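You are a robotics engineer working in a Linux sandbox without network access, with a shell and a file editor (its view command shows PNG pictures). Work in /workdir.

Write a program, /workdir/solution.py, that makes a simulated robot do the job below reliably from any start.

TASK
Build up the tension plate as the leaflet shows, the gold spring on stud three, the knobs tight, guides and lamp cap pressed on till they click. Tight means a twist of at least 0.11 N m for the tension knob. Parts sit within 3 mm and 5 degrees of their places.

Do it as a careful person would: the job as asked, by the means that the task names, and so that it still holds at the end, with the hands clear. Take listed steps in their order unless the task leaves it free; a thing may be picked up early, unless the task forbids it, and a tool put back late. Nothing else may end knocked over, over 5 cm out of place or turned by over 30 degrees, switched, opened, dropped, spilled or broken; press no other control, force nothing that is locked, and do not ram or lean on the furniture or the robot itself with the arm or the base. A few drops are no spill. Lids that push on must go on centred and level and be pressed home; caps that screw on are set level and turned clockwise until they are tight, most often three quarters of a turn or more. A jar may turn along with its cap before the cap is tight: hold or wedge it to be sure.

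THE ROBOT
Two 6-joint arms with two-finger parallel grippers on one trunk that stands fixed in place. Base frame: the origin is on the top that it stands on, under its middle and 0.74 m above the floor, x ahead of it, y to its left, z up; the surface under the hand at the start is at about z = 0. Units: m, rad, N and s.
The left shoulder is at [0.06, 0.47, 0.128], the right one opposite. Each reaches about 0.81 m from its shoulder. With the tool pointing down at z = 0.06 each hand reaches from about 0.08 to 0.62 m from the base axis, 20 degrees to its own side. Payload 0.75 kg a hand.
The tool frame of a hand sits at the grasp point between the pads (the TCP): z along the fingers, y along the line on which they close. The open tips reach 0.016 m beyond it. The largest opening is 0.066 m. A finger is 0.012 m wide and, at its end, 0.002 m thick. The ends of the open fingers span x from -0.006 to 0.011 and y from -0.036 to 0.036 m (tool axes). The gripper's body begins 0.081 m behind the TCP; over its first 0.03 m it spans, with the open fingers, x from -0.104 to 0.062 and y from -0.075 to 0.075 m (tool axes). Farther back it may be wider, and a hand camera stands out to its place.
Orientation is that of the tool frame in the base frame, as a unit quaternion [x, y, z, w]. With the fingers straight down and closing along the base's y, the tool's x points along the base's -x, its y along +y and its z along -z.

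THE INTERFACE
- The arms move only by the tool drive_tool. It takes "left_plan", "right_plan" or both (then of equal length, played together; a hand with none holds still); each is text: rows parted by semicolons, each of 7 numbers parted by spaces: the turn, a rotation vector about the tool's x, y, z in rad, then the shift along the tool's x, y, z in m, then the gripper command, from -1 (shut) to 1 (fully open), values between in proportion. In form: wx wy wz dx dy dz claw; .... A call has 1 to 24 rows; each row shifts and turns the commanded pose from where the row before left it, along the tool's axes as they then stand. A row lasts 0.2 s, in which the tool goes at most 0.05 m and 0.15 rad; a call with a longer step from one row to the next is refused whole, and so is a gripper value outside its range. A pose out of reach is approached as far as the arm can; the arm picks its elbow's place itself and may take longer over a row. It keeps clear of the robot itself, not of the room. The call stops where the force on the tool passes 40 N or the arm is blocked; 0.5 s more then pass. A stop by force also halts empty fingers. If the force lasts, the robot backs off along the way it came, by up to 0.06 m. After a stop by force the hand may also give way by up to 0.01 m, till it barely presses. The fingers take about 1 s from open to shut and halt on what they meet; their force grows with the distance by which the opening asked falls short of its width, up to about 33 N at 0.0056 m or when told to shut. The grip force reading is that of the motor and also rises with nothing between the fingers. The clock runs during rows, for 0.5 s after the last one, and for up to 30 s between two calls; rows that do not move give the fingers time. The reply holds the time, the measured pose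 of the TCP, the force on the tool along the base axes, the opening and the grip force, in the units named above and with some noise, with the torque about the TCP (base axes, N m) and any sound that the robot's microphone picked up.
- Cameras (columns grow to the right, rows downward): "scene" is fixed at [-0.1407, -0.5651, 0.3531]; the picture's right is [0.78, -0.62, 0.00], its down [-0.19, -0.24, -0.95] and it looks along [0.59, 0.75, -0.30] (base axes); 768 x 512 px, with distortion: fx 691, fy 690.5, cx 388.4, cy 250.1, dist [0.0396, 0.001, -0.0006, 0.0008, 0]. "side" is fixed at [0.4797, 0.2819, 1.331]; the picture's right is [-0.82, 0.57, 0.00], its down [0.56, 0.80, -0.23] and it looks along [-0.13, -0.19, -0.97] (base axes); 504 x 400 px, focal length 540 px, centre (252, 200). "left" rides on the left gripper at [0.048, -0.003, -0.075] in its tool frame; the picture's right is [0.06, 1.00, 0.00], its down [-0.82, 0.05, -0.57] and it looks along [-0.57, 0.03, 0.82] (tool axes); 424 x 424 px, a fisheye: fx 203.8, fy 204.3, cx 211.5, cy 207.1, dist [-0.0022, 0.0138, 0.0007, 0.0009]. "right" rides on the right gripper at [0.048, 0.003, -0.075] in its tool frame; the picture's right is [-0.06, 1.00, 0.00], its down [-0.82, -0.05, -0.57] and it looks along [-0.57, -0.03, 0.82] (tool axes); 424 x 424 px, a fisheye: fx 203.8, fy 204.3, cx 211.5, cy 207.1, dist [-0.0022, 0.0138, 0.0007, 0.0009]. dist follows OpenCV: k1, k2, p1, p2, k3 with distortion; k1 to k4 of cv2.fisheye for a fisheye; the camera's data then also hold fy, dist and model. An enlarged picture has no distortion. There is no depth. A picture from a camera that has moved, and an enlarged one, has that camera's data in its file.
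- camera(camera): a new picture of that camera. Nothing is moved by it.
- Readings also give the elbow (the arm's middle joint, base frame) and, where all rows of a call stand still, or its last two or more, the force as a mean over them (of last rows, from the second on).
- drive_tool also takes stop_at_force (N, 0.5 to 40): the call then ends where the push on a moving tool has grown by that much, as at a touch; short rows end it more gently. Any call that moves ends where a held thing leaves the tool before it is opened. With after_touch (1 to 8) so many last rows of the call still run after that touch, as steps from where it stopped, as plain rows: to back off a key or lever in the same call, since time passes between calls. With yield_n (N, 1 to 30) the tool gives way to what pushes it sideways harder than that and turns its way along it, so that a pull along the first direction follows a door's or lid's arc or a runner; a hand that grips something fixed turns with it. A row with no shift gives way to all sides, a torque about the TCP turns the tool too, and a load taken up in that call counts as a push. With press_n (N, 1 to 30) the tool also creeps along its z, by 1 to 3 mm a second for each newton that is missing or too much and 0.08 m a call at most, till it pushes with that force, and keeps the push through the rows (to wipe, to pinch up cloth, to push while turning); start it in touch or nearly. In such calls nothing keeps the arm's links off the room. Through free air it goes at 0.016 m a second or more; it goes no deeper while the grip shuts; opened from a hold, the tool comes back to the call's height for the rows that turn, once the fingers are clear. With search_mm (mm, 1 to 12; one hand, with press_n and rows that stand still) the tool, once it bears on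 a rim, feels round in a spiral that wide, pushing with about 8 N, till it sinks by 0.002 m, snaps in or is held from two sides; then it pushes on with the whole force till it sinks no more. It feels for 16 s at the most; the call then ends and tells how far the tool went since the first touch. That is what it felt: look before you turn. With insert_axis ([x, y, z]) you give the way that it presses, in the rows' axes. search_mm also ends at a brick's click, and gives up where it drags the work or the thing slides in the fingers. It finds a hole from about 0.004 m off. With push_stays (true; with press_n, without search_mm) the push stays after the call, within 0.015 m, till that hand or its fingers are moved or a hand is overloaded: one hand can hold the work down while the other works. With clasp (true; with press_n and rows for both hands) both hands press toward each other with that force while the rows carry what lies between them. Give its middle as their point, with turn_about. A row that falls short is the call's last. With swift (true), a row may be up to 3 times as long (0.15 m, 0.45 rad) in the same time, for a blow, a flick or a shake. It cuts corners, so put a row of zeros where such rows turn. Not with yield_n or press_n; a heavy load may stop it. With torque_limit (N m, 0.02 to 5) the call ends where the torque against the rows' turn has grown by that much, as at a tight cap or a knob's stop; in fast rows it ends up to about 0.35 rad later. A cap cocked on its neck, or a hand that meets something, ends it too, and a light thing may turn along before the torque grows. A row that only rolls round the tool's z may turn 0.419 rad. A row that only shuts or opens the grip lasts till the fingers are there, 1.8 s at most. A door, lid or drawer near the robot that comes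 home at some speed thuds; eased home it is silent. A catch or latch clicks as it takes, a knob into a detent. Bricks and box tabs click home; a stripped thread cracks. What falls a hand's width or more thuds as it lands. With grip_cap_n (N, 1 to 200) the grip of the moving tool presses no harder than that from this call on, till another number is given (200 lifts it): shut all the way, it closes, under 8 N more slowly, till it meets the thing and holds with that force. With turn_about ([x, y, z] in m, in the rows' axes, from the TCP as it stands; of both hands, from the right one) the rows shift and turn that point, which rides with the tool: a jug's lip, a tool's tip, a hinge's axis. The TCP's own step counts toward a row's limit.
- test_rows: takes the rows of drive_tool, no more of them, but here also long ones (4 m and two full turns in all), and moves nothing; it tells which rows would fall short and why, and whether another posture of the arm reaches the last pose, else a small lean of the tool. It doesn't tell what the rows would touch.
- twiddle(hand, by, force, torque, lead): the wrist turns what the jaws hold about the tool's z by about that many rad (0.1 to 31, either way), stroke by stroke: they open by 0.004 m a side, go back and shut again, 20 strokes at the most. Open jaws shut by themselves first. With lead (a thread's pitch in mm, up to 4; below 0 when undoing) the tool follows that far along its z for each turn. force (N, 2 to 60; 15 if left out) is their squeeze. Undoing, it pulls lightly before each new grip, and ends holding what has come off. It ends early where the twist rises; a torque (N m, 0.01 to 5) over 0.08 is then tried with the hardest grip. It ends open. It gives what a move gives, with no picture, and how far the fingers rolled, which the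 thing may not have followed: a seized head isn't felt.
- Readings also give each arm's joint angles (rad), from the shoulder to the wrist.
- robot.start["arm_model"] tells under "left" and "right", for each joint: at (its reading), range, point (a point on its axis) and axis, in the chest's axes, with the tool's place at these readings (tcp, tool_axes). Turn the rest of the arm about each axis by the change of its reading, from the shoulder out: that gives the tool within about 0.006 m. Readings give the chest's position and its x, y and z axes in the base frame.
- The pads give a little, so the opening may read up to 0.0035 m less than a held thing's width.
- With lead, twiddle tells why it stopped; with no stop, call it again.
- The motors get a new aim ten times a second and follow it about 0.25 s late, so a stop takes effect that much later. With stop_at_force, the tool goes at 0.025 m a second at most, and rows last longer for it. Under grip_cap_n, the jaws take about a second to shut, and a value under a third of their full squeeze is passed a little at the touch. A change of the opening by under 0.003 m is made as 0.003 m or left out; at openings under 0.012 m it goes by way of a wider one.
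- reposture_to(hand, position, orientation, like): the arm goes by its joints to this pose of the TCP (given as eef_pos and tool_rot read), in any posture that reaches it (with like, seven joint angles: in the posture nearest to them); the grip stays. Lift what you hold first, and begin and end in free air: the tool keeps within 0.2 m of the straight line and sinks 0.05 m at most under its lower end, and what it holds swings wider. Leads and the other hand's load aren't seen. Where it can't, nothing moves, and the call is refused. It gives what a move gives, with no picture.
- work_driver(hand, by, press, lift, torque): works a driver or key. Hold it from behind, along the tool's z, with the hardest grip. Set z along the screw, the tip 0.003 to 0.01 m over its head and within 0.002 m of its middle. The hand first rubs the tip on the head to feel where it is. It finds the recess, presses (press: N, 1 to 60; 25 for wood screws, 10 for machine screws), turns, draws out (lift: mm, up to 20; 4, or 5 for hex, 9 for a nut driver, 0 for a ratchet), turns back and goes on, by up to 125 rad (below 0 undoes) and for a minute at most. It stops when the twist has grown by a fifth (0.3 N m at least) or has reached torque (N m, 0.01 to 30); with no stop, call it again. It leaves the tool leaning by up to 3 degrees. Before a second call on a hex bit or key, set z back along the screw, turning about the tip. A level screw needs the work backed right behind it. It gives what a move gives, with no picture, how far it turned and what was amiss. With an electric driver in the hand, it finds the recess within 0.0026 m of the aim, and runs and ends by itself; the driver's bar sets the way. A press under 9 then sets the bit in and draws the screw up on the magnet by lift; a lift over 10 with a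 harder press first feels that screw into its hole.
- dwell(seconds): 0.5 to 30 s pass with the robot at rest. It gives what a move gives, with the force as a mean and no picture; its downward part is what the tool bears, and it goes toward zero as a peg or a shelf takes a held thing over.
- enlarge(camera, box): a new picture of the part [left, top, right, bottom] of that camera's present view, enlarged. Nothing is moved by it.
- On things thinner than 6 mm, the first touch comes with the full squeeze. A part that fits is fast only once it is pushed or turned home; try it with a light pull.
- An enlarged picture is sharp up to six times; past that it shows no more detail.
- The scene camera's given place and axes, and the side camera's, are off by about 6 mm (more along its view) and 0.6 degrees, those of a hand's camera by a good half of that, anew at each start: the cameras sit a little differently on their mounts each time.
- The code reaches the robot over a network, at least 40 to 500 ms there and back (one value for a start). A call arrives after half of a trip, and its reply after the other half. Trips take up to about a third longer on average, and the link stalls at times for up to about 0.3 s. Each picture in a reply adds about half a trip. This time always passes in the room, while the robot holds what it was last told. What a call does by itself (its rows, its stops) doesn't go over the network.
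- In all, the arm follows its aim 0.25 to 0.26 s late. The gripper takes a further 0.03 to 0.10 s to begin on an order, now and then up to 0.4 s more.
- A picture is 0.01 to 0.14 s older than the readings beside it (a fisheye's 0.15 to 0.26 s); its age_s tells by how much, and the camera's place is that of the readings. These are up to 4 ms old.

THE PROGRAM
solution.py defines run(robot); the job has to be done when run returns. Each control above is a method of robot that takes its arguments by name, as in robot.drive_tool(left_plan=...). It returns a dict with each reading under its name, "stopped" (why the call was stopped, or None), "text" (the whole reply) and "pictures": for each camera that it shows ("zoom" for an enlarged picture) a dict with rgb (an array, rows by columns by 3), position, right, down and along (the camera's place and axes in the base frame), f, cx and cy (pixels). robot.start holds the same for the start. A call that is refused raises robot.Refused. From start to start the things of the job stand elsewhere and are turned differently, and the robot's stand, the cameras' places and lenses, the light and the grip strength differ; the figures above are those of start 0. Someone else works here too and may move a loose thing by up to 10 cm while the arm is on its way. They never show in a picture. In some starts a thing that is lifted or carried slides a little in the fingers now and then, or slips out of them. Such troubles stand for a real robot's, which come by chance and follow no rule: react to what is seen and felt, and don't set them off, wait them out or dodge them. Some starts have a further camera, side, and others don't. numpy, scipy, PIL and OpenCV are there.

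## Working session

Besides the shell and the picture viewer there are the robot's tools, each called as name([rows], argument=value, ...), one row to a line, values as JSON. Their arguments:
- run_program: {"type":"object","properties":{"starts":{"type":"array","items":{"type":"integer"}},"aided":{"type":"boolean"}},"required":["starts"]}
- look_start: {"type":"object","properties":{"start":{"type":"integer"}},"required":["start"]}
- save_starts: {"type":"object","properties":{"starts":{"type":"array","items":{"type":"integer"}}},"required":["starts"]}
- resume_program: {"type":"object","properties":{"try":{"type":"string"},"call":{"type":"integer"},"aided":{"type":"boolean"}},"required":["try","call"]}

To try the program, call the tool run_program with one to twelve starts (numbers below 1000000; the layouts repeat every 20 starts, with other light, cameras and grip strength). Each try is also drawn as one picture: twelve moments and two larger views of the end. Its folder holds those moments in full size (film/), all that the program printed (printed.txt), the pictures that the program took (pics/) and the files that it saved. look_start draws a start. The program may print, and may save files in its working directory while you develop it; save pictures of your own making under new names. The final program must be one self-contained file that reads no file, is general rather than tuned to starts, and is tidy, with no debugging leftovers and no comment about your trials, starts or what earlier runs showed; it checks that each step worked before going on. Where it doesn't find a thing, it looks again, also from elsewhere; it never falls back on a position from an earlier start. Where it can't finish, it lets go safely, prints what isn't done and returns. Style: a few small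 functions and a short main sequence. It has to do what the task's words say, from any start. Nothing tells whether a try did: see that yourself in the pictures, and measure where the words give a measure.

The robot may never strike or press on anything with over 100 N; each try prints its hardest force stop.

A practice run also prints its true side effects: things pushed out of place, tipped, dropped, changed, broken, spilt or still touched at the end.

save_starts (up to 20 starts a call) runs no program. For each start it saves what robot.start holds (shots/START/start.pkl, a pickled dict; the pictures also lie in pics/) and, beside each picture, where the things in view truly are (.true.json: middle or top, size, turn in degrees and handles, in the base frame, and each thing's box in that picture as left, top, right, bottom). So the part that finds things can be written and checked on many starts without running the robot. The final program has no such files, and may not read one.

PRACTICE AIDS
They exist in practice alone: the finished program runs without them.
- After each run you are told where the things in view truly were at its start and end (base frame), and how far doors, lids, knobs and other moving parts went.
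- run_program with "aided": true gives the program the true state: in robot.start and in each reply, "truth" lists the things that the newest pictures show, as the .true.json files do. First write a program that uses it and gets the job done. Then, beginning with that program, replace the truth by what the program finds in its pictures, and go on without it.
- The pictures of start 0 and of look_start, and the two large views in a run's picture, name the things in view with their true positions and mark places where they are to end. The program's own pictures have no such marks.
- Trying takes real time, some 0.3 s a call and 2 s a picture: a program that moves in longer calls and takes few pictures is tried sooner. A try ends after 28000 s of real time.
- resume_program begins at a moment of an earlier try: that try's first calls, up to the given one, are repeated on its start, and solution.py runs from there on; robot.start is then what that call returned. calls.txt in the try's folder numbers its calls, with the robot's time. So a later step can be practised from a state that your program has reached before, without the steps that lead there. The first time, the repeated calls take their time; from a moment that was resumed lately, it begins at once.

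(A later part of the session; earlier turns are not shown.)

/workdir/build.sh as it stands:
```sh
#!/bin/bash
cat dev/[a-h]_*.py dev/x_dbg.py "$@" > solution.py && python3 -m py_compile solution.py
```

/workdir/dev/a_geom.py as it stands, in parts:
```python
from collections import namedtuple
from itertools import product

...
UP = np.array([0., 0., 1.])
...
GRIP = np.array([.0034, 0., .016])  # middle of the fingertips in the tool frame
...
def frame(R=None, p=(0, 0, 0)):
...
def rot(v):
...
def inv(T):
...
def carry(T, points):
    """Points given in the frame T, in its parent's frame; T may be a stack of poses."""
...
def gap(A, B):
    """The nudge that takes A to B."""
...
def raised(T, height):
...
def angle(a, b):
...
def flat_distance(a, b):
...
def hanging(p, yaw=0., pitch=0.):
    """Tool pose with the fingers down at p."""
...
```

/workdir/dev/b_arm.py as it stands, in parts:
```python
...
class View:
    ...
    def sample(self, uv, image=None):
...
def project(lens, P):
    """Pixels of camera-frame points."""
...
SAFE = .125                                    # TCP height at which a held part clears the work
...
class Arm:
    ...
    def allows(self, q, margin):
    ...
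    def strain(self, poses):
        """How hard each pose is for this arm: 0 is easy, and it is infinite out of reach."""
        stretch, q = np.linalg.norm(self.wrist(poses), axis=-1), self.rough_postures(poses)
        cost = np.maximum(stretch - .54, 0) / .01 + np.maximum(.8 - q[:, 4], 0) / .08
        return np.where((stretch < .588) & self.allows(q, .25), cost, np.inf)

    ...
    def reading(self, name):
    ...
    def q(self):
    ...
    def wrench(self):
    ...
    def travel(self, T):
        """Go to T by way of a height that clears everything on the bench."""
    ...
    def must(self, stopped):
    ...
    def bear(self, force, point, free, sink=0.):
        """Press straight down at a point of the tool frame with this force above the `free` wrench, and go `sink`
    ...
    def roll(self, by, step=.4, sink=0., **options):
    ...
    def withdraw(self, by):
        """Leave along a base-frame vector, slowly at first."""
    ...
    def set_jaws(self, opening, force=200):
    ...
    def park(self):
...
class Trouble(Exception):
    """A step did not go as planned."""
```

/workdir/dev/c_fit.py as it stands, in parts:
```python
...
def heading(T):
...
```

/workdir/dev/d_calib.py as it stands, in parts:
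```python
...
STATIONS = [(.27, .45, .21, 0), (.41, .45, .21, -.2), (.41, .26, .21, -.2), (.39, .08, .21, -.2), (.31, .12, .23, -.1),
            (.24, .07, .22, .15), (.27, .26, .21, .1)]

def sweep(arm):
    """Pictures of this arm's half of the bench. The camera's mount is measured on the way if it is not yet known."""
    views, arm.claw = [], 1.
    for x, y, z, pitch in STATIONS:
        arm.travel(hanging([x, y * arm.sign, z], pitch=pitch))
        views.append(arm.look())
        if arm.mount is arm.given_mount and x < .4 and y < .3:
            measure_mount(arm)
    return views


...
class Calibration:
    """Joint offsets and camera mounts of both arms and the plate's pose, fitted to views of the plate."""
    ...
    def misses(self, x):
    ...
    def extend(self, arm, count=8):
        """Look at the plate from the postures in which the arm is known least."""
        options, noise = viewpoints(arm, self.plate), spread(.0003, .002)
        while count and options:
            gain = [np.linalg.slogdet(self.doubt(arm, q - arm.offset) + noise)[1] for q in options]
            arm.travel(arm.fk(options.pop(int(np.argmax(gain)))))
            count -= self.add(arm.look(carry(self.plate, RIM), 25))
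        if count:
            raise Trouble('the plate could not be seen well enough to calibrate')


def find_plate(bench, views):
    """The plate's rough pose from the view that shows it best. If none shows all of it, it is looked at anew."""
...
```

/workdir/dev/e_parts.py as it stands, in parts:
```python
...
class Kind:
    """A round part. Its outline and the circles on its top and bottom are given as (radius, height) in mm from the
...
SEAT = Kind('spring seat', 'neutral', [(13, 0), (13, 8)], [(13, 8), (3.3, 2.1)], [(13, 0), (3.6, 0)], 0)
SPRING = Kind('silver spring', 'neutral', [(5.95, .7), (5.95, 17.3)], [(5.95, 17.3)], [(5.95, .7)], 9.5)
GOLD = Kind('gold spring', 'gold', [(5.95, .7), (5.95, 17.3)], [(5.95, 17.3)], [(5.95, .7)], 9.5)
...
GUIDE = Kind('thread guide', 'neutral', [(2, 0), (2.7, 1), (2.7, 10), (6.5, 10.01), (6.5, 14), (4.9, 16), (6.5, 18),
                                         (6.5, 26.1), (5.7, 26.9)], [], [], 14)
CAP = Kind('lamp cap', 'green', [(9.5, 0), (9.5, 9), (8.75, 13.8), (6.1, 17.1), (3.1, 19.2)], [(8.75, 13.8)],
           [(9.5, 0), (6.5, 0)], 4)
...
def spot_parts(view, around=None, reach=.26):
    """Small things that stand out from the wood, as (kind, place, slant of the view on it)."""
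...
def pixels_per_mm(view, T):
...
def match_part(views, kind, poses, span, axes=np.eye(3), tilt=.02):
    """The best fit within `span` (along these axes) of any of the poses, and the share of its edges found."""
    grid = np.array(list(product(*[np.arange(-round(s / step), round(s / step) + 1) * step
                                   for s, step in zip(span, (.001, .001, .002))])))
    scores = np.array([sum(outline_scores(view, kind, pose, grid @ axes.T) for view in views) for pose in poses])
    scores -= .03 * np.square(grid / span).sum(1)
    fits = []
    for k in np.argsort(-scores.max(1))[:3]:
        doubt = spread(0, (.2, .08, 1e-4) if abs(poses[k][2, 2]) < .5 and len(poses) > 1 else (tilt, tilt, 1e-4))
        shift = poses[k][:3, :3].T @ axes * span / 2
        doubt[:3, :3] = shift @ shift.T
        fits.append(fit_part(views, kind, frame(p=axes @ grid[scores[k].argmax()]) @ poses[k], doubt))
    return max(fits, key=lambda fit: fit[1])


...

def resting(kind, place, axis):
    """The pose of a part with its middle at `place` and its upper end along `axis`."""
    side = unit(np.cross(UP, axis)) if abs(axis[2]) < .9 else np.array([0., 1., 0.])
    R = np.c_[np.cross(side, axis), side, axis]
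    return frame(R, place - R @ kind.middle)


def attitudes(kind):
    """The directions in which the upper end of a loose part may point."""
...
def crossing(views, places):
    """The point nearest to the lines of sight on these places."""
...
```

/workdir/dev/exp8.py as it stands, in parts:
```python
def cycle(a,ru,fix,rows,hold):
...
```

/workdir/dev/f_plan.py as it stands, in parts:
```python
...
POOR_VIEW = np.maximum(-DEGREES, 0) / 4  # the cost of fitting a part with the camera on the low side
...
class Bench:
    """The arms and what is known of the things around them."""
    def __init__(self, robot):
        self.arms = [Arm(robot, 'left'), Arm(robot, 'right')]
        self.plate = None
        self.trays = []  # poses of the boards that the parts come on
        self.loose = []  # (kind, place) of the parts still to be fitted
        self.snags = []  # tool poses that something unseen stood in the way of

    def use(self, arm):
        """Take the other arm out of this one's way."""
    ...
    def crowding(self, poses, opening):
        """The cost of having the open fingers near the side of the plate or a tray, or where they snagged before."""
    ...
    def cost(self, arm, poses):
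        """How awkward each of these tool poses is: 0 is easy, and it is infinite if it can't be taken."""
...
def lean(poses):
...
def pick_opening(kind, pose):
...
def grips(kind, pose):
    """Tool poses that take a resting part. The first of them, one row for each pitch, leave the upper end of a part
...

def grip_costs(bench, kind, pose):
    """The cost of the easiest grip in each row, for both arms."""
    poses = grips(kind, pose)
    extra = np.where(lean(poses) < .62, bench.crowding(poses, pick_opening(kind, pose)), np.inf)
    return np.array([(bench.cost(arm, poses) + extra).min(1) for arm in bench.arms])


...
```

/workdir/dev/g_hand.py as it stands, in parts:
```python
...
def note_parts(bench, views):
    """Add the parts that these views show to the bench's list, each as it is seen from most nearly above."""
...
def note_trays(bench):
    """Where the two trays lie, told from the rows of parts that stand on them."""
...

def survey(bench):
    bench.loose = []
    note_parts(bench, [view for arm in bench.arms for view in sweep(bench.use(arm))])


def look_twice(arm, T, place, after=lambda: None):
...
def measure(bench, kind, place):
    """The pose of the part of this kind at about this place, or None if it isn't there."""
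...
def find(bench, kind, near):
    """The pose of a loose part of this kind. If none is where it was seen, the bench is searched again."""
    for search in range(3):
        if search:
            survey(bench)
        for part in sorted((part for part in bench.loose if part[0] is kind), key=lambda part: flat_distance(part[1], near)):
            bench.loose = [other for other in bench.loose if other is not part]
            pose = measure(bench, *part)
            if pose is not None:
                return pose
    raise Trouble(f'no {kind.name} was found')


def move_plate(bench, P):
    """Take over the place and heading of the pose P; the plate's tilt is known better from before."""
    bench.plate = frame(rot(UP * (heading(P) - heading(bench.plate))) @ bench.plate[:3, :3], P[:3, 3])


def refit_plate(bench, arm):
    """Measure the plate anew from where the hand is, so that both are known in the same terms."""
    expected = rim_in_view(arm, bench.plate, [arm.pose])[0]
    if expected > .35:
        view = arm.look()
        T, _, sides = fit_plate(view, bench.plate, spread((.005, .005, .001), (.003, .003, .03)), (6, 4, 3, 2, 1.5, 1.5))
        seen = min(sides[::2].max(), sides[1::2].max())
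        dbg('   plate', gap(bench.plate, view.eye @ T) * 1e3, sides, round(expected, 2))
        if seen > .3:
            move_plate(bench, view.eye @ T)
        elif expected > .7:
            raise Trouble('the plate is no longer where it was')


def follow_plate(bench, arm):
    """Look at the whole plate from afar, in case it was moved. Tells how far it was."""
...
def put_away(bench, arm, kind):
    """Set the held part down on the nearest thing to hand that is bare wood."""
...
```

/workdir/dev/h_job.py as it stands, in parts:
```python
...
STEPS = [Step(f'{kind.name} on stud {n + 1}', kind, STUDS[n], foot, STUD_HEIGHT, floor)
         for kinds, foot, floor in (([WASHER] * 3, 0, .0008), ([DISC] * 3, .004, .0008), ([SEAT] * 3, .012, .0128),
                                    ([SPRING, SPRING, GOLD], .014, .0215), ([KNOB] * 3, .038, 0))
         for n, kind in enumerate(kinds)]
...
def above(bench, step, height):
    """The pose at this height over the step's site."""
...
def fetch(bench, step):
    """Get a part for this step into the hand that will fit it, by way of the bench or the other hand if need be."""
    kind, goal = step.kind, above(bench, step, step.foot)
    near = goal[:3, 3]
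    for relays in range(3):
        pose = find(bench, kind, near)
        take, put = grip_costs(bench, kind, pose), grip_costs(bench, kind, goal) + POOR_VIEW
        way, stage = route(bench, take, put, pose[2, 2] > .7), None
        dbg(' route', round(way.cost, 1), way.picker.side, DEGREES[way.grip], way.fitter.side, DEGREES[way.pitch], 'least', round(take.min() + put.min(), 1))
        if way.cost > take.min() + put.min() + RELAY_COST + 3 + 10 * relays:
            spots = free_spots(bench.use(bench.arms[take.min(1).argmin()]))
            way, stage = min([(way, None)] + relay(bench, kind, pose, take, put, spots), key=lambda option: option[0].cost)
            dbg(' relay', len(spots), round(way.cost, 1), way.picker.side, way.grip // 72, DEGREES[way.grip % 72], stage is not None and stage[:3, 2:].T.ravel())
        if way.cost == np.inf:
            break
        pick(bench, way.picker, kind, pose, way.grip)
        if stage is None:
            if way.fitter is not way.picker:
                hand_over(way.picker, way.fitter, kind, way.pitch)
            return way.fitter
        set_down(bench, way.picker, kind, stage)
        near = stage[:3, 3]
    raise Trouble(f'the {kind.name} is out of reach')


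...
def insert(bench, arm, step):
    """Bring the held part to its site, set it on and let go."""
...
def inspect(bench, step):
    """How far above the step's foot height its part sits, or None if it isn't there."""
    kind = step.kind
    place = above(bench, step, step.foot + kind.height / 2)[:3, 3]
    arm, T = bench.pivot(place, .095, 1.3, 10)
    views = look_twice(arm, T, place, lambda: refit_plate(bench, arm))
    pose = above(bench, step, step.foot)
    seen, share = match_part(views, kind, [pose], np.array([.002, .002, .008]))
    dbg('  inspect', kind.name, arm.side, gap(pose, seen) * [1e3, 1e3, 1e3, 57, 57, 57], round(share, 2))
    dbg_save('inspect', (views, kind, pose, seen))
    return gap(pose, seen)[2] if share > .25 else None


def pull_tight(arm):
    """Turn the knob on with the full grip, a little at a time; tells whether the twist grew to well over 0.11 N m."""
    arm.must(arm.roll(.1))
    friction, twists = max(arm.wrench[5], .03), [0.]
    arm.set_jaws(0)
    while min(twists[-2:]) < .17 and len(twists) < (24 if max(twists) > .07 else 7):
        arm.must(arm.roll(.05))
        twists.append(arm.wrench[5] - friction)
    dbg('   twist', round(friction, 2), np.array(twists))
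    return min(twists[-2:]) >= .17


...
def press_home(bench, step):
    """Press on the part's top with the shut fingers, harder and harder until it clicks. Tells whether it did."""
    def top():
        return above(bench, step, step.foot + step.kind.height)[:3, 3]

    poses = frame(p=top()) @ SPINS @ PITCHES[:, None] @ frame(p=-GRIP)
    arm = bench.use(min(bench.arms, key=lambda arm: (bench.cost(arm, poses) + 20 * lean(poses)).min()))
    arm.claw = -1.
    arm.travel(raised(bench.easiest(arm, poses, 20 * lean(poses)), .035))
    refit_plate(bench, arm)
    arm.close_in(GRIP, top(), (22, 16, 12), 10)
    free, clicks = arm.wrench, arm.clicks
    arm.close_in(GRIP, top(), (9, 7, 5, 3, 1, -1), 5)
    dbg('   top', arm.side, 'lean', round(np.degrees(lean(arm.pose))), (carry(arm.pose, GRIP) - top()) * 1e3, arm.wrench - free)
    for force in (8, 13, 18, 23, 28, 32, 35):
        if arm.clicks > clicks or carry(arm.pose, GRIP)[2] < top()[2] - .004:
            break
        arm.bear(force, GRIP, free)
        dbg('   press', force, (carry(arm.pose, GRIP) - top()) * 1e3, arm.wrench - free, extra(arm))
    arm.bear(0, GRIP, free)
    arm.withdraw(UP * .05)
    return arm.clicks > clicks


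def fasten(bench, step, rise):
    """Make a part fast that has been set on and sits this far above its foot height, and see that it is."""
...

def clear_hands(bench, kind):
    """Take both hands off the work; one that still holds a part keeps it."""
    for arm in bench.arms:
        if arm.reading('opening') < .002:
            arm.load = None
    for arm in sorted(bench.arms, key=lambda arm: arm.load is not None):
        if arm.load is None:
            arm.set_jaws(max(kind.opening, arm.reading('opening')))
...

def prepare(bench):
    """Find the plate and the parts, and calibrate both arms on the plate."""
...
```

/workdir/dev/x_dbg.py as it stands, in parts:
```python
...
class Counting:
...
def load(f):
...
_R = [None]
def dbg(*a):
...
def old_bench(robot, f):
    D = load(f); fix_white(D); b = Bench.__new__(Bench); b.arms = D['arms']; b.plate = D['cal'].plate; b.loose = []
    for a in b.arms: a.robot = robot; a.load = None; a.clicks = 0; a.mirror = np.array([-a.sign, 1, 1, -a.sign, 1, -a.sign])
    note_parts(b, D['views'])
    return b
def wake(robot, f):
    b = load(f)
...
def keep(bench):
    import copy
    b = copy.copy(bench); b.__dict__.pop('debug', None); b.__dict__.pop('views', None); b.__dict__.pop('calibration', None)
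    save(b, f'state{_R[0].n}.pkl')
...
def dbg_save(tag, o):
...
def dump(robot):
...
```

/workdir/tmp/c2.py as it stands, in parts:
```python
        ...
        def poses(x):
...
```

```bash
cd /workdir && python3 - <<'EOF'
import re
p='dev/e_parts.py'; s=open(p).read()
s=s.replace("shift = poses[k][:3, :3].T @ axes * span / 2","shift = poses[k][:3, :3].T @ axes * np.minimum(np.divide(span, 2), .001)")
open(p,'w').write(s)
EOF
cat > tmp/sp5.py <<'EOF'
exec(open('tmp/lib.py').read())
R={}
for s in (0,3,8,9,11,15,16):
    S=load(f'runs/029_start{s}/seen.pkl'); last=None; cnt={}
    for n,t,d in S:
        if t=='measure':
            views,kind=d[:2]; place=carry(d[3],kind.middle)
            seen = [min(spot_parts(view, place, .06), key=lambda part: flat_distance(part[1], place), default=None) for view in views]
            middle=crossing(views,[p[1] for p in seen]); span=np.array([.004,.004,.008])
            fits = [match_part(views, kind, [resting(kind, middle, axis) for axis in axes], span) for axes in (attitudes(kind)[:1], attitudes(kind)[1:]) if axes]
            pose, share = max(fits, key=lambda fit: fit[1] + .08 * (fit[0][2, 2] > .9))
            R.setdefault('M '+kind.name,[]).append(f'{d[3][2,3]*1e3:.1f}>{pose[2,3]*1e3:.1f}({share:.2f}/{min(f[1] for f in fits):.2f}{"" if pose[:3,2]@d[3][:3,2]>.9 else " AXIS"})')
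        if t=='inspect':
            views,kind,pose,old=d; cnt[kind]=cnt.get(kind,0)+1
            if cnt[kind]>3: continue
            seen,share=match_part(views, kind, [pose], np.array([.002, .002, .008]))
            R.setdefault(f'I {kind.name} {cnt[kind]}',[]).append(f'{gap(pose,old)[2]*1e3:.1f}>{gap(pose,seen)[2]*1e3:.1f}({share:.2f})')
for k in sorted(R): print(k,*R[k])
EOF
python3 tmp/sp5.py
```

```text
I felt washer 1 2.0>1.9(0.04) 1.3>1.8(0.02) -3.1>-2.7(0.03) 1.1>1.9(0.04) -3.3>-2.2(0.02) 2.1>1.9(0.03) -0.1>-0.1(0.04)
I felt washer 2 0.2>0.5(0.77) -0.4>-0.3(0.64) -0.4>-0.3(0.70) -0.6>-0.5(0.81) -0.4>-0.3(0.76) -0.3>0.1(0.75) -0.5>-0.4(0.77)
I lamp cap 1 -9.7>-9.0(0.07) -9.9>-8.1(0.06) -7.1>-7.9(0.05) -9.5>-8.7(0.06) 4.7>4.8(0.07) -7.3>-6.6(0.09)
I lamp cap 2 0.3>0.7(0.76) 2.8>3.1(0.81) 2.5>2.4(0.78) 1.9>1.9(0.78) 2.6>2.5(0.82) 3.1>3.3(0.77)
I lamp cap 3 -1.1>-0.9(0.75) 1.5>1.6(0.77) 1.0>1.2(0.83) 0.7>0.5(0.79) 1.2>1.4(0.80) 1.9>1.9(0.77)
I silver spring 1 9.0>8.7(0.29) 1.0>1.6(0.15) 8.0>8.3(0.22) 5.3>5.6(0.28) 10.1>8.2(0.20) 10.4>8.2(0.22) 4.4>6.8(0.27)
I silver spring 2 4.9>3.9(0.38) 3.5>3.8(0.37) -0.9>1.2(0.62) 4.1>3.9(0.30) 2.7>3.2(0.44) -2.5>-1.4(0.37) 5.6>5.8(0.34)
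I silver spring 3 4.3>5.1(0.35) 3.1>3.6(0.42) 5.9>4.7(0.31) 4.6>5.5(0.40)
I spring seat 1 -3.7>-3.1(0.31) 4.2>1.8(0.09) -1.4>-2.1(0.17) -3.1>-2.8(0.19) 2.4>1.6(0.17) 5.4>1.8(0.16) 0.5>1.0(0.20)
I spring seat 2 1.5>1.7(0.63) 1.5>1.4(0.58) 0.9>0.7(0.65) -0.1>0.4(0.68) 0.2>0.2(0.66) 0.9>1.7(0.60) 0.5>0.4(0.72)
I tension disc 1 -3.9>-5.3(0.11) -8.9>-8.3(0.09) -6.9>-7.1(0.10) -6.5>-6.1(0.13) -7.4>-7.7(0.07) -8.1>-7.6(0.09) -6.0>-7.7(0.09)
I tension disc 2 -0.1>-0.1(0.76) -0.6>-0.5(0.76) -0.5>-0.4(0.82) -0.0>0.0(0.78) -0.8>-0.7(0.79) -0.5>-0.4(0.81) -0.7>-0.6(0.80)
I tension knob 1 -8.5>-8.0(0.13) -7.1>-8.4(0.13) -6.4>-7.2(0.15) -5.2>-7.2(0.15) -6.1>-7.7(0.12) -3.3>-7.6(0.16)
I tension knob 2 -0.4>-0.5(0.56) 0.3>0.6(0.63) 0.5>0.8(0.78) 0.0>0.0(0.64) 0.1>0.5(0.70) -0.1>0.3(0.69)
I tension knob 3 -6.5>-6.4(0.49) -5.6>-5.3(0.64) -5.3>-5.1(0.74) -5.7>-5.4(0.68) -5.8>-5.5(0.71) -7.9>-7.9(0.68)
I thread guide 1 8.2>8.5(0.08) 3.0>2.2(0.05) -1.6>-1.8(0.07) 8.5>8.1(0.04) 7.4>7.6(0.05) 6.6>7.6(0.05)
I thread guide 2 4.0>4.0(0.71) 5.4>5.5(0.63) 4.1>4.1(0.77) 4.1>4.5(0.80) 4.7>5.1(0.77) 0.6>0.9(0.63)
I thread guide 3 -0.3>-0.1(0.52) 0.7>0.3(0.53) -0.5>0.0(0.83) -0.4>-0.3(0.76) 0.3>-0.3(0.66) -3.0>-1.3(0.66)
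M felt washer 25.7>25.7(0.79/0.79) 24.6>24.7(0.75/0.75) 26.6>26.7(0.79/0.79) 25.4>25.5(0.84/0.84) 24.2>24.5(0.79/0.79) 25.6>25.7(0.81/0.81) 26.4>26.4(0.80/0.80)
M lamp cap 6.2>6.1(0.72/0.29) 19.3>19.3(0.64/0.43) 18.7>18.6(0.63/0.45) 5.5>5.4(0.77/0.30) 8.1>8.3(0.74/0.33) 6.6>6.7(0.73/0.38)
M silver spring 16.0>21.5(0.42/0.40) 14.9>20.1(0.41/0.14) 16.2>20.6(0.38/0.18) 16.9>21.9(0.41/0.28) 16.6>19.4(0.65/0.17) 14.9>21.3(0.54/0.32) 19.7>22.6(0.69/0.23)
M spring seat 26.6>26.7(0.80/0.73) 27.0>26.8(0.75/0.69) 26.9>26.9(0.83/0.73) 25.1>25.2(0.82/0.77) 24.4>24.5(0.84/0.74) 25.7>25.8(0.83/0.72) 28.8>28.8(0.81/0.75)
M tension disc 25.8>25.9(0.73/0.34) 25.2>25.2(0.66/0.13) 26.2>26.7(0.66/0.23) 25.2>25.2(0.77/0.21) 24.2>23.9(0.75/0.14) 26.1>26.2(0.67/0.09) 26.9>26.9(0.69/0.22)
M tension knob 19.3>19.3(0.40/0.23) 21.2>21.5(0.57/0.38) 19.1>20.9(0.62/0.42) 19.2>19.3(0.56/0.33) 21.5>21.6(0.49/0.39) -0.5>1.0(0.62/0.43) 23.0>23.4(0.55/0.42)
M thread guide 12.0>12.0(0.66/0.12) 13.4>12.7(0.50/0.16) 6.5>6.7(0.77/0.19) 10.6>11.7(0.71/0.14) 7.0>7.2(0.71/0.30) 13.2>13.3(0.75/0.14) 13.3>13.8(0.66/0.16) 13.3>14.0(0.74/0.20)
```

```bash
cd /workdir && grep -n -A200 'STEP tension knob' runs/029_start16/dbg.txt | grep -E 'plate|inspect|stroke|twist|press|top|down|search|felt' | cut -c1-170 | head -60
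```

```text
106-[368 748]    plate [-0.66  0.69  0.45 -0.29 -0.22 -1.66] [0.58 1.   1.   1.  ] 1.0
107-[371 751]    plate [ 0.95 -0.73 -0.71 -0.46  0.28  1.56] [0.77 0.46 1.   0.95] 1.0
108-[371 751]   inspect tension knob left [-0.22  3.26 -3.34  1.24  0.01  0.  ] 0.19
117-[398 815]    plate [-0.76 -0.45 -0.31  0.23 -1.67 -1.49] [0.91 0.03 0.24 0.92] 0.86
119-[404 822]    felt [-3.54  2.12 -1.59] []
121-[413 834]    down [-0.9  -0.08 -3.27] of 3.2 [-3.1, -0.4, 5.3] None
122-[420 849]    plate [-0.11  0.95  1.01 -0.11 -1.63 -0.28] [0.58 1.   1.   1.  ] 1.0
123-[423 852]    plate [ 0.64 -0.78 -0.57 -0.38  0.43  1.63] [0.76 0.46 0.97 0.95] 1.0
124-[423 852]   inspect tension knob left [-0.94  0.38 -0.06  0.1  -0.1   0.  ] 0.7
126-[426 862]    plate [-0.9   0.97  0.45  0.26 -1.51 -0.05] [0.38 1.   0.93 0.73] 0.85
128-[435 879]    stroke 0 rise -0.9 q6 -2.77 [ 0.53 -2.27  0.67 -0.04  0.    0.03] 0.0236 False
129-[439 893]    stroke 1 rise -1.8 q6 -2.77 [-0.13  1.24  1.33  0.1  -0.1   0.06] 0.0226 False
130-[443 906]    stroke 2 rise -2.6 q6 -2.77 [ 0.58 -0.08  0.41  0.01 -0.05  0.01] 0.0235 False
131-[447 921]    stroke 3 rise -3.5 q6 -2.77 [ 0.35 -1.38  0.08 -0.04 -0.02  0.02] 0.0226 False
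133-[459 944]    stroke 4 rise -4.3 q6 -2.77 [-0.36  0.69  0.48  0.07 -0.07  0.01] 0.0235 False
134-[463 959]    stroke 5 rise -5.2 q6 -2.78 [-1.42 -0.7  -0.02  0.   -0.04  0.09] 0.0226 False
135-[467 973]    stroke 6 rise -6.1 q6 -2.78 [-0.9   0.27 -0.08  0.01 -0.1   0.07] 0.0234 False
136-[471 984]    stroke 7 rise -6.2 q6 2.02 [-0.5   0.2   0.6  -0.06  0.   -0.09] 0.0227 stopped in row 3 (left hand): the torque grew by the amount asked; the
138-[485 1004]    twist 0.03 [0.  0.2 0.2]
139-[491 1017]    plate [ -1.36   0.67   0.67   2.51  -6.67 -29.54] [0.39 0.95 0.97 0.92] 1.0
140-[494 1020]    plate [ 0.99 -1.04 -0.8  -0.51 -5.29  2.05] [0.73 0.49 0.81 0.97] 1.0
141-[494 1020]   inspect tension knob left [-1.95  0.38 -7.9   0.23 -0.99  0.  ] 0.68
144-[499 1035]    plate [-0.85 -0.46 -0.19 -0.8  -5.09  2.22] [0.45 0.05 0.73 0.78] 0.86
145-[502 1038]    plate [ -0.21   1.23   0.28  -0.8  -11.54  -3.82] [0.85 0.59 0.58 1.  ] 1.0
146-[502 1038]   inspect thread guide left [ 2.23 -1.1   6.62  0.17  1.05  0.  ] 0.06
159-[542 1128]    plate [ 0.38 -1.45 -0.74 -0.34 -0.39 -0.04] [0.78 0.   0.19 0.84] 0.92
160-[544 1129]    plate [ 0.08  0.55 -0.19 -0.1  -0.42  1.62] [0.65 0.   0.2  0.59] 0.65
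162-[550 1137]    felt [-4.    3.05  1.43] []
164-[560 1150]    down [ 0.64 -0.24 -6.13] of 9.2 [-0.1, -0.4, 0.4] STOP
165-[565 1158]    plate [-0.26 -0.36  0.47 -0.08 -4.24  2.64] [0.38 0.   0.64 0.78] 0.85
166-[568 1160]    plate [ -0.35   1.22   0.42  -0.53 -12.38  -3.65] [0.84 0.7  0.59 0.97] 1.0
167-[568 1160]   inspect thread guide left [ 0.42 -0.61  0.57 -1.47  0.09 -0.  ] 0.6
168-[570 1163]    plate [ -0.35  -0.21  -0.15  -0.69 -12.38  -0.76] [0.73 0.24 0.54 0.89] 0.55
169-[578 1174]    top left lean 0 [ 0.01 -0.1   3.28] [-0.5   0.2  -0.5  -0.03 -0.01 -0.04]
170-[579 1175]    press 8 [ 0.01 -0.1   3.28] [-0.09 -0.2   7.03  0.02 -0.03  0.  ] []
171-[580 1177]    press 13 [-0.19 -0.09  3.28] [-0.06 -0.45  9.85 -0.12 -0.04 -0.02] []
172-[581 1179]    press 18 [-1.6  -0.25 -0.38] [-0.44 -2.1  11.33 -0.06 -0.04  0.01] ['heard: snap']
173-[587 1191]    plate [ 0.86 -0.98 -0.22 -0.73 -4.59  4.09] [0.42 0.   0.7  0.7 ] 0.86
174-[590 1194]    plate [-0.76  0.92 -0.07 -0.03 -7.53 -5.69] [0.89 0.   0.55 1.  ] 1.0
175-[590 1194]   inspect thread guide left [ 0.28  0.64 -3.04  0.43 -1.64  0.  ] 0.32
178-[593 1198]    plate [ 0.03  0.03  1.02 -0.55 -3.28 -2.82] [0.97 0.97 0.34 0.  ] 0.84
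179-[596 1200]    plate [ 0.3  -0.39 -0.41  0.46 -5.87  5.23] [1.   0.97 0.72 0.  ] 0.46
180-[596 1200]   inspect lamp cap left [ 1.57  0.72 -7.28 -0.2  -0.03 -0.  ] 0.09
188-[614 1233]    plate [-0.16  0.47 -0.5   1.38 -9.44 -1.22] [0.77 1.   0.39 0.24] 1.0
189-[616 1235]    plate [ 0.13 -0.19  0.01 -0.79 -2.31 -6.48] [0.68 0.7  0.   0.  ] 0.89
192-[625 1245]    down [ 0.24  0.14 -5.75] of 9.2 [0.0, 0.9, 2.8] STOP
193-[630 1253]    plate [-0.38  0.09  0.96 -0.42 -2.57  1.95] [0.93 0.95 0.3  0.  ] 0.82
194-[633 1255]    plate [ 0.8  -0.44 -0.62  0.52 -6.25  6.2 ] [0.95 0.92 0.7  0.05] 0.47
195-[633 1255]   inspect lamp cap left [-1.39 -0.18  3.14 -0.05 -1.21  0.  ] 0.77
196-[636 1266]    plate [-0.53  0.39  0.74 -0.58 -3.   -3.54] [0.53 0.97 0.3  0.  ] 0.5
197-[645 1278]    top left lean 0 [-0.29 -1.   -0.41] [-0.7   1.6   4.7   0.    0.03  0.01]
198-[646 1280]    press 8 [-0.2  -0.76 -0.61] [ 0.43 -0.27  8.84 -0.02  0.    0.01] []
199-[647 1281]    press 13 [-0.13 -0.49 -0.66] [ 0.26  0.71 12.25 -0.07 -0.05  0.04] []
200-[648 1283]    press 18 [-0.03 -0.11 -1.07] [-0.23 -0.03 17.31 -0.07  0.03  0.01] []
201-[649 1285]    press 23 [ 0.19 -0.54 -1.86] [ 0.68 -1.55 21.3  -0.04  0.03 -0.03] ['heard: snap']
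202-[654 1293]    plate [-0.12  0.19 -0.15 -0.44 -2.33 -3.06] [0.95 0.92 0.32 0.  ] 0.81
203-[657 1296]    plate [ 0.46 -0.36 -0.45  0.33 -6.28  6.04] [1.   0.92 0.68 0.05] 0.47
204-[657 1296]   inspect lamp cap left [-1.45 -0.15  1.91  0.1  -1.03  0.  ] 0.75
```

```bash
cd /workdir && grep -h 'misfit' runs/029*/dbg.txt | sed 's/.*tilt/tilt/' ; grep -h '   plate \[' runs/029*/dbg.txt | python3 -c "
import sys,re,numpy as np
R=[]
for l in sys.stdin:
    a=re.findall(r'\[([^\]]*)\]',l); g=np.array(a[1].split(),float); s=np.array(a[2].split(),float); e=float(l.split()[-1])
    R.append([e,min(s[::2].max(),s[1::2].max()),*g])
R=np.array(R); print(len(R)); o=np.argsort(R[:,1]/R[:,0]); print(R[o[:14]].round(2)); print(np.percentile(np.abs(R[:,2:]),[50,90,99],axis=0).round(2))
"
```

```text
tilt [-0.11 -0.02] misfit [ 3.  2. 26.  2.  2.  5.  7.  3.  4.  7.  8.  1.  9. 18.  8.  4.]
tilt [0.28 0.01] misfit [6. 6. 4. 2. 6. 3. 4. 3. 5. 3. 4. 2. 6. 4. 3. 1.]
tilt [-0.11  0.04] misfit [ 6. 16.  3.  5.  3.  8.  9.  2. 10.  5.  4.  8.  9. 10. 12.  7.]
tilt [-1.51 -0.03] misfit [14. 15. 13.  1. 20.  1.  4. 28.  8.  4.  4.  3.  7. 13.  5. 10.]
tilt [-1.   -0.05] misfit [ 3. 17.  6. 28.  9.  5.  3. 10. 21. 13. 11. 15.  6. 10.  8. 28.]
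tilt [-0.2  -0.22] misfit [27.  9. 23.  8.  7. 12.  2. 13. 28. 23. 10. 18. 43. 40.  4. 33.]
tilt [-0.   -0.01] misfit [17.  3. 21.  6. 34. 16.  4.  3.  8.  9.  4.  3.  7.  8.  6.  3.]
tilt [ 0.22 -0.04] misfit [ 3. 13.  4.  6.  7. 13.  7. 11. 12.  5. 12.  4.  9.  1. 10.  5.]
343
[[ 0.64  0.3   0.91  0.09  0.14 -0.08 -0.84 -0.21]
 [ 1.    0.5   0.39 -0.57 -0.04 -0.05 -0.03 -1.46]
 [ 0.51  0.27 -0.49 -0.12 -0.   -0.03 -0.67 -2.01]
 [ 1.    0.53  0.63 -0.7  -0.15  0.28 -0.82 -1.52]
 [ 1.    0.54  0.15 -0.37 -0.29  0.11 -1.36 -1.81]
 [ 1.    0.54  0.29 -0.37 -0.05  0.22 -1.32 -1.14]
 [ 0.59  0.32 -0.13  0.07  0.42 -0.96  1.43  0.13]
 [ 1.    0.57  0.14 -0.47 -0.4  -0.01  0.39 -2.18]
 [ 1.    0.59  0.28 -0.8  -0.24 -0.16 -1.23 -1.21]
 [ 0.76  0.46 -0.37  0.06  0.08 -0.6   0.71  1.16]
 [ 1.    0.64  0.75  0.29 -1.07 -0.68 -1.62  2.89]
 [ 0.96  0.65  0.29 -0.19 -0.58 -0.14 -0.36 -0.62]
 [ 0.84  0.59  0.03  0.01 -0.    0.08  0.24 -0.99]
 [ 0.53  0.38  0.94  0.39  0.21  0.   -1.03 -0.77]]
[[0.43 0.39 0.24 0.36 0.84 1.11]
 [0.96 1.06 0.64 1.23 2.31 2.58]
 [1.92 1.54 1.08 2.13 8.64 6.36]]
```

```bash
cd /workdir && rm -rf tmp/dev_bak3 && cp -r dev tmp/dev_bak3 && python3 - <<'EOF'
def sub(p,a,b):
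    s=open(p).read(); assert s.count(a)==1,(p,a,s.count(a)); open(p,'w').write(s.replace(a,b))
sub('dev/b_arm.py','''        cost = np.maximum(stretch - .54, 0) / .01 + np.maximum(.8 - q[:, 4], 0) / .08
        return np.where((stretch < .588) & self.allows(q, .25), cost, np.inf)''','''        cost = np.maximum(stretch - .54, 0) / .01 + np.maximum(stretch - .575, 0) / .002 + np.maximum(.8 - q[:, 4], 0) / .08
        return np.where((stretch < .594) & self.allows(q, .25), cost, np.inf)''')
sub('dev/d_calib.py','''def sweep(arm):
    """Pictures of this arm's half of the bench. The camera's mount is measured on the way if it is not yet known."""
    views, arm.claw = [], 1.
    for x, y, z, pitch in STATIONS:
        arm.travel(hanging([x, y * arm.sign, z], pitch=pitch))''','''def sweep(arm, aside=0.):
    """Pictures of this arm's half of the bench, taken this far aside from the usual places.
    The camera's mount is measured on the way if it is not yet known."""
    views, arm.claw = [], 1.
    for x, y, z, pitch in STATIONS:
        arm.travel(hanging([x - abs(aside) / 2, (y + aside) * arm.sign, z], 10 * aside * arm.sign, pitch))''')
sub('dev/d_calib.py','''        if count:
            raise''','''        if count or np.median(np.square(self.misses(self.x)).sum(1)) > 60:
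            raise''')
sub('dev/e_parts.py','''def resting(kind''','''def coil_texture(view, pose):
    """How much fine detail there is where a spring in this pose would show its coils."""
    T = inv(view.eye) @ pose
    grey, scale = np.log(np.maximum(view.rgb, 0) + 10).mean(-1), pixels_per_mm(view, T)
    detail = np.abs(cv2.GaussianBlur(grey, (0, 0), .15 * scale) - cv2.GaussianBlur(grey, (0, 0), .45 * scale))
    a, h = np.meshgrid(np.arctan2(*inv(T)[1::-1, 3]) + np.linspace(-1, 1, 15), np.linspace(.002, .016, 30))
    return np.median(view.sample(project(view.lens, carry(T, np.dstack([.0058 * np.cos(a), .0058 * np.sin(a), h]))), detail))


def resting(kind''')
sub('dev/f_plan.py','''def grip_costs(bench, kind, pose):
    """The cost of the easiest grip in each row, for both arms."""
    poses = grips(kind, pose)
    extra = np.where(lean(poses) < .62, bench.crowding(poses, pick_opening(kind, pose)), np.inf)
    return np.array([(bench.cost(arm, poses) + extra).min(1) for arm in bench.arms])''','''def grip_costs(bench, kind, pose, lift=0.):
    """The cost of the easiest grip in each row, for both arms, if the part must also be held this much higher."""
    poses = grips(kind, pose)
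    extra = np.where(lean(poses) < .62, bench.crowding(poses, pick_opening(kind, pose)), np.inf)
    costs = [[bench.cost(arm, raised(poses, height)) for height in {0, lift}] for arm in bench.arms]
    return (np.max(costs, 1) + extra).min(-1)''')
sub('dev/g_hand.py','''def survey(bench):
    bench.loose = []
    note_parts(bench, [view for arm in bench.arms for view in sweep(bench.use(arm))])''','''def survey(bench):
    """List the loose parts anew, each time looking from other places."""
    aside, bench.loose = next(bench.asides), []
    note_parts(bench, [view for arm in bench.arms for view in sweep(bench.use(arm), aside)])
    dbg('parts', aside, len(bench.loose), [(k.name, p[:2] * 1e3) for k, p in bench.loose])''')
sub('dev/f_plan.py','''        self.snags = []  # tool poses that something unseen stood in the way of
''','''        self.snags = []  # tool poses that something unseen stood in the way of
        self.asides = cycle((0, .05, -.05))
''')
sub('dev/a_geom.py','from itertools import product','from itertools import cycle, product')
sub('dev/g_hand.py','''    for search in range(3):
        if search:
            survey(bench)
        for part in sorted((part for part in bench.loose if part[0] is kind), key=lambda part: flat_distance(part[1], near)):
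            bench.loose = [other for other in bench.loose if other is not part]
            pose = measure(bench, *part)
            if pose is not None:
                return pose''','''    for search in range(4):
        if search:
            survey(bench)
        likely = [part for part in bench.loose if part[0] is kind or search > 1 and part[0].colour == kind.colour]
        for part in sorted(likely, key=lambda part: flat_distance(part[1], near) + (part[0] is not kind)):
            pose = measure(bench, kind, part[1])
            if pose is not None or part[0] is kind:
                bench.loose = [other for other in bench.loose if other is not part]
            if pose is not None:
                return pose''')
sub('dev/g_hand.py','''    """Take over the place and heading of the pose P; the plate's tilt is known better from before."""
    bench.plate = frame(rot(UP * (heading(P) - heading(bench.plate))) @ bench.plate[:3, :3], P[:3, 3])''','''    """Take P as the plate's pose. Its tilt is known better from before, unless it has clearly changed."""
    if angle(P[:3, 2], bench.plate[:3, 2]) < .004:
        P = frame(rot(UP * (heading(P) - heading(bench.plate))) @ bench.plate[:3, :3], P[:3, 3])
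    bench.plate = P''')
sub('dev/g_hand.py','''        seen = min(sides[::2].max(), sides[1::2].max())
''','')
sub('dev/g_hand.py','''        if seen > .3:
            move_plate(bench, view.eye @ T)
        elif expected > .7:
            raise Trouble('the plate is no longer where it was')''','''        if min(sides[::2].max(), sides[1::2].max()) < max(.17, .33 * expected):
            raise Trouble('the plate is no longer where it was')
        move_plate(bench, view.eye @ T)''')
sub('dev/h_job.py','''        take, put = grip_costs(bench, kind, pose), grip_costs(bench, kind, goal) + POOR_VIEW
''','''        take = grip_costs(bench, kind, pose)
        put = grip_costs(bench, kind, goal, step.gate + .016 - step.foot) + POOR_VIEW
''')
sub('dev/h_job.py','''    pose = above(bench, step, step.foot)
    seen, share''','''    pose = above(bench, step, step.foot)
    if kind in (SPRING, GOLD):
        dbg('  inspect', kind.name, np.array([coil_texture(view, pose) for view in views]) * 100)
        dbg_save('inspect', (views, kind, pose, pose))
        return 0. if np.mean([coil_texture(view, pose) for view in views]) > .028 else None
    seen, share''')
sub('dev/h_job.py','if share > .25 else None','if share > .38 else None')
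sub('dev/h_job.py','''    """Turn the knob on with the full grip, a little at a time; tells whether the twist grew to well over 0.11 N m."""
    arm.must(arm.roll(.1))
    friction, twists = max(arm.wrench[5], .03), [0.]
    arm.set_jaws(0)
''','''    """Turn the knob on with the full grip, a little at a time, bearing down to keep the plate from turning along.
    Tells whether the twist grew to well over 0.11 N m."""
    arm.must(arm.roll(.1))
    free, twists = arm.wrench, [0.]
    friction = max(free[5], .03)
    arm.set_jaws(0)
    arm.bear(7, GRIP, arm.wrench)
''')
sub('dev/h_job.py','''    free, twists = arm.wrench, [0.]
    friction = max(free[5], .03)
''','''    friction, twists = max(arm.wrench[5], .03), [0.]
''')
sub('dev/h_job.py','''    for force in (8, 13, 18, 23, 28, 32, 35):
        if arm.clicks > clicks or carry(arm.pose, GRIP)[2] < top()[2] - .004:
            break
        arm.bear(force, GRIP, free)
        dbg('   press', force, (carry(arm.pose, GRIP) - top()) * 1e3, arm.wrench - free, extra(arm))
''','''    for force in (8, 13, 18, 23, 28, 32, 36, 40, 45):
        if arm.clicks > clicks or carry(arm.pose, GRIP)[2] < top()[2] - .004 or arm.bear(force, GRIP, free):
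            break
        dbg('   press', force, (carry(arm.pose, GRIP) - top()) * 1e3, arm.wrench - free, extra(arm))
''')
s=open('dev/h_job.py').read()
i=s.index('def clear_hands')
s=s[:i]+'''def clear_hands(bench):
    """Take both hands off the work; one that still holds a part keeps it. Gives that arm, if there is one."""
    for arm in bench.arms:
        if arm.reading('opening') < .002:
            arm.load = None
    holder = next((arm for arm in bench.arms if arm.load is not None), None)
    for arm in sorted(bench.arms, key=lambda arm: arm is holder):
        if arm is not holder:
            arm.load = None
            arm.set_jaws(min(arm.reading('opening') + .014, .066))
        if arm.pose[2, 3] < SAFE or arm is not holder and abs(arm.pose[1, 3]) < .2:
            arm.withdraw(.05 * (UP if arm.pose[2, 3] < SAFE else -arm.pose[:3, 2]))
        if arm is not holder:
            arm.park()
    return holder


def recover(bench, step):
    """Get back to a known state after trouble. Gives an arm that can go on with the part it holds, if there is one."""
    holder = clear_hands(bench)
    moved = follow_plate(bench, bench.use(holder or bench.arms[0]))
    if holder and moved < .005:
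        put_away(bench, holder, step.kind)
    return holder if moved >= .005 else None


def carry_out(bench, step, set_on):
    """Do one step. If its part may have been set on already, that is looked at first."""
    arm = recover(bench, step) if set_on is not None else None
    rise = inspect(bench, step) if set_on and not arm else None
    if rise is None:
        insert(bench, arm or fetch(bench, step), step)
        rise = inspect(bench, step)
    if rise is None:
        raise Trouble(f'the {step.kind.name} is not in its place')
    fasten(bench, step, rise)


def prepare(bench, attempt):
    """Find the plate and the parts, and calibrate both arms on the plate."""
    views, aside = [], next(bench.asides)
    for arm in bench.arms:
        arm.offset, arm.mount = np.zeros(6), arm.given_mount
        arm.park()
    for arm in bench.arms[::-1]:
        views += sweep(bench.use(arm), aside)
        if arm.mount is arm.given_mount:
            raise Trouble('the fingertips could not be seen')
    calibration = Calibration(bench.arms, find_plate(bench, views))
    for arm in bench.arms:
        calibration.extend(bench.use(arm))
    bench.plate = calibration.plate
    note_parts(bench, views)
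    note_trays(bench)
    dbg_save('sweep', views)
    dbg('plate', bench.plate[:3, 3] * 1e3, 'heading', round(np.degrees(heading(bench.plate)), 1), 'tilt', bench.plate[:2, 2] * 57, 'misfit', np.square(calibration.misses(calibration.x)).sum(1).round())
    dbg('parts', len(bench.loose), [(k.name, p[:2] * 1e3) for k, p in bench.loose if k in (GUIDE, CAP)], {k.name: sum(k is j for j, _ in bench.loose) for k, _ in bench.loose})
'''
s=s.replace('''def carry_out(bench, step, set_on):
    """Do one step. If its part may have been set on already, that is looked at first."""
    arm = recover(bench, step) if set_on is not None else None
    rise = inspect(bench, step) if set_on and not arm else None
''','''def carry_out(bench, step, again):
    """Do one step. When it is tried again, it goes on from whatever state it was left in."""
    arm = recover(bench, step) if again else None
    rise = inspect(bench, step) if again and not arm else None
''').replace('def prepare(bench, attempt):','def prepare(bench):')
s+='''

def wind_up(bench, kind):
    """Put down a part that is still held and take both hands out of the way."""
    holder = clear_hands(bench)
    if holder:
        put_away(bench, holder, kind)
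        holder.park()


def persist(robot, name, tries, action):
    """Try an action until it goes through without trouble; it is told whether it is being tried again."""
    for attempt in range(tries):
        try:
            action(attempt > 0)
            return True
        except (Trouble, robot.Refused) as trouble:
            print(f'{name}: {trouble}')
            dbg('TROUBLE', name, trouble)
    return False


def run(robot):
    robot = dbg_start(robot)
    bench, steps = Bench(robot), list(STEPS)
    if persist(robot, 'looking round', 3, lambda again: prepare(bench)):
        while steps and persist(robot, steps[0].name, 8, lambda again: carry_out(bench, steps[0], again)):
            print('done:', steps.pop(0).name)
            dbg_step(bench, steps)
    persist(robot, 'clearing the hands', 3, lambda again: wind_up(bench, steps and steps[0].kind))
    for step in steps:
        print('NOT DONE:', step.name)
    dbg_step(bench, steps)
'''
open('dev/h_job.py','w').write(s)
s=open('dev/x_dbg.py').read()
s=s.replace("b.__dict__.pop('calibration', None)","b.__dict__.pop('calibration', None); b.asides = None")
s=s.replace("    for a in b.arms: a.robot = robot\n    return b\ndef keep","    for a in b.arms: a.robot = robot\n    b.asides = cycle((0, .05, -.05))\n    return b\ndef keep")
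s+='''
_T0 = time.time()
def dbg_start(robot):
    import atexit
    _R[0] = Counting(robot); atexit.register(dump, _R[0])
    return _R[0]
def dbg_step(bench, steps):
    dbg('DONE; next', steps and steps[0].name, 'real', round(time.time() - _T0), 'cpu', round(time.process_time()))
    keep(bench)
    if len(steps) % 3 == 0: dump(_R[0])
'''
open('dev/x_dbg.py','w').write(s)
EOF
./build.sh && grep -n "fetch" -A28 dev/h_job.py | sed -n 1,30p
```

```text
21:def fetch(bench, step):
22-    """Get a part for this step into the hand that will fit it, by way of the bench or the other hand if need be."""
23-    kind, goal = step.kind, above(bench, step, step.foot)
24-    near = goal[:3, 3]
25-    for relays in range(3):
26-        pose = find(bench, kind, near)
27-        take = grip_costs(bench, kind, pose)
28-        put = grip_costs(bench, kind, goal, step.gate + .016 - step.foot) + POOR_VIEW
29-        way, stage = route(bench, take, put, pose[2, 2] > .7), None
30-        dbg(' route', round(way.cost, 1), way.picker.side, DEGREES[way.grip], way.fitter.side, DEGREES[way.pitch], 'least', round(take.min() + put.min(), 1))
31-        if way.cost > take.min() + put.min() + RELAY_COST + 3 + 10 * relays:
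32-            spots = free_spots(bench.use(bench.arms[take.min(1).argmin()]))
33-            way, stage = min([(way, None)] + relay(bench, kind, pose, take, put, spots), key=lambda option: option[0].cost)
34-            dbg(' relay', len(spots), round(way.cost, 1), way.picker.side, way.grip // 72, DEGREES[way.grip % 72], stage is not None and stage[:3, 2:].T.ravel())
35-        if way.cost == np.inf:
36-            break
37-        pick(bench, way.picker, kind, pose, way.grip)
38-        if stage is None:
39-            if way.fitter is not way.picker:
40-                hand_over(way.picker, way.fitter, kind, way.pitch)
41-            return way.fitter
42-        set_down(bench, way.picker, kind, stage)
43-        near = stage[:3, 3]
44-    raise Trouble(f'the {kind.name} is out of reach')
45-
46-
47-def feel_foot(arm, gate):
48-    """Touch down beside the opening. The height of the touch tells how far the part is along the camera's line of
49-    sight, which a picture does not."""
--
```

```bash
cd /workdir && cat > tmp/se.py <<'EOF'
exec(open('tmp/lib.py').read())
D=[]
for s in (0,3,8,9,11,15,16):
    D+=[(t,d) for n,t,d in load(f'runs/029_start{s}/seen.pkl') if t in('measure','inspect') and d[1] is SEAT]
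for top in ([(13,8),(3.3,2.1)],[(13,8),(10.6,8),(3.3,2.1)],[(13,8),(11,8),(3.3,2.1)],[(13,8),(11.3,8),(3.3,2.1)]):
    K=Kind('spring seat', 'neutral', [(13, 0), (13, 8)], top, [(13, 0), (3.6, 0)], 0)
    M=[];I=[]
    for t,d in D:
        if t=='measure':
            mid=carry(d[3],K.middle); span=np.array([.004,.004,.008])
            f=[match_part(d[0],K,[resting(K,mid,a)],span)[1] for a in (UP,-UP)]; M.append(f'{f[0]:.2f}/{f[1]:.2f}')
        else:
            seen,share=match_part(d[0],K,[d[2]],np.array([.002,.002,.008])); I.append(f'{gap(d[2],seen)[2]*1e3:.1f}({share:.2f})')
    print(top); print(' M',*M); print(' absent',*I[::2]); print(' present',*I[1::2])
EOF
python3 tmp/se.py
```

```text
[(13, 8), (3.3, 2.1)]
 M 0.80/0.73 0.75/0.72 0.84/0.74 0.81/0.74 0.85/0.74 0.83/0.75 0.81/0.75
 absent -3.1(0.31) 1.8(0.09) -2.1(0.17) -2.8(0.19) 1.6(0.17) 1.8(0.16) 1.0(0.20)
 present 1.7(0.63) 1.4(0.58) 0.7(0.65) 0.4(0.68) 0.2(0.66) 1.7(0.60) 0.4(0.72)
[(13, 8), (10.6, 8), (3.3, 2.1)]
 M 0.68/0.73 0.58/0.72 0.67/0.74 0.65/0.74 0.65/0.74 0.63/0.75 0.64/0.75
 absent 1.1(0.32) -0.1(0.09) -1.9(0.15) 1.3(0.15) -0.7(0.17) -0.2(0.09) 0.7(0.17)
 present 1.6(0.53) 1.2(0.43) 0.8(0.52) 0.5(0.48) 0.2(0.49) 1.9(0.47) 0.7(0.53)
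[(13, 8), (11, 8), (3.3, 2.1)]
 M 0.62/0.73 0.55/0.72 0.65/0.74 0.64/0.74 0.64/0.74 0.62/0.75 0.61/0.75
 absent 1.2(0.28) -0.0(0.09) -2.4(0.16) -2.8(0.14) -0.5(0.15) -0.4(0.09) 0.5(0.18)
 present 1.5(0.50) 1.3(0.52) 0.7(0.48) 1.2(0.39) 1.1(0.42) 1.8(0.46) 0.7(0.54)
[(13, 8), (11.3, 8), (3.3, 2.1)]
 M 0.72/0.73 0.65/0.72 0.78/0.74 0.74/0.74 0.76/0.74 0.74/0.75 0.75/0.75
 absent -3.1(0.29) 1.4(0.06) -2.7(0.16) -2.9(0.14) -0.7(0.13) -0.5(0.10) 1.0(0.18)
 present 1.3(0.65) 1.2(0.56) 0.7(0.62) 0.2(0.68) 0.1(0.69) 1.4(0.64) 0.4(0.70)
```

```bash
cd /workdir && sed -i 's/for top in .*/for top in ([(13,8),(11.5,8),(3.3,2.1)],[(13,8),(11.7,8),(3.3,2.1)],[(13,8),(11.5,8),(3.6,2.1)],[(13,8),(11.5,8)]):/' tmp/se.py && python3 tmp/se.py
```

```text
[(13, 8), (11.5, 8), (3.3, 2.1)]
 M 0.74/0.73 0.61/0.72 0.74/0.74 0.79/0.74 0.74/0.74 0.75/0.75 0.74/0.75
 absent -2.4(0.29) 1.3(0.09) -0.3(0.12) -2.5(0.13) -0.6(0.14) -0.4(0.08) 1.6(0.17)
 present 1.6(0.51) 0.9(0.41) 0.6(0.57) 0.2(0.63) 0.3(0.55) 2.1(0.53) 0.5(0.54)
[(13, 8), (11.7, 8), (3.3, 2.1)]
 M 0.62/0.73 0.56/0.72 0.63/0.74 0.60/0.74 0.63/0.74 0.59/0.75 0.58/0.75
 absent -3.1(0.31) 2.4(0.05) 0.2(0.13) -0.5(0.09) 1.1(0.13) 1.6(0.10) 1.5(0.15)
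 present 1.5(0.47) 0.7(0.39) 0.8(0.51) 0.1(0.52) 0.3(0.47) 1.9(0.46) 0.2(0.54)
[(13, 8), (11.5, 8), (3.6, 2.1)]
 M 0.68/0.73 0.55/0.72 0.67/0.74 0.82/0.74 0.67/0.74 0.72/0.75 0.65/0.75
 absent -2.7(0.29) 2.0(0.05) -0.5(0.10) 2.1(0.11) -1.0(0.12) -0.4(0.08) 1.6(0.17)
 present 1.8(0.49) 0.8(0.37) 1.0(0.50) 1.8(0.68) 1.5(0.51) 2.9(0.56) 0.7(0.48)
[(13, 8), (11.5, 8)]
 M 0.74/0.73 0.62/0.72 0.72/0.74 0.79/0.74 0.74/0.74 0.76/0.75 0.71/0.75
 absent -3.0(0.28) -0.5(0.09) -4.9(0.13) -2.0(0.14) -1.0(0.09) 0.4(0.08) -3.5(0.16)
 present 1.7(0.51) 0.9(0.45) 0.8(0.56) 1.2(0.69) 0.7(0.48) 2.3(0.55) 0.4(0.52)
```

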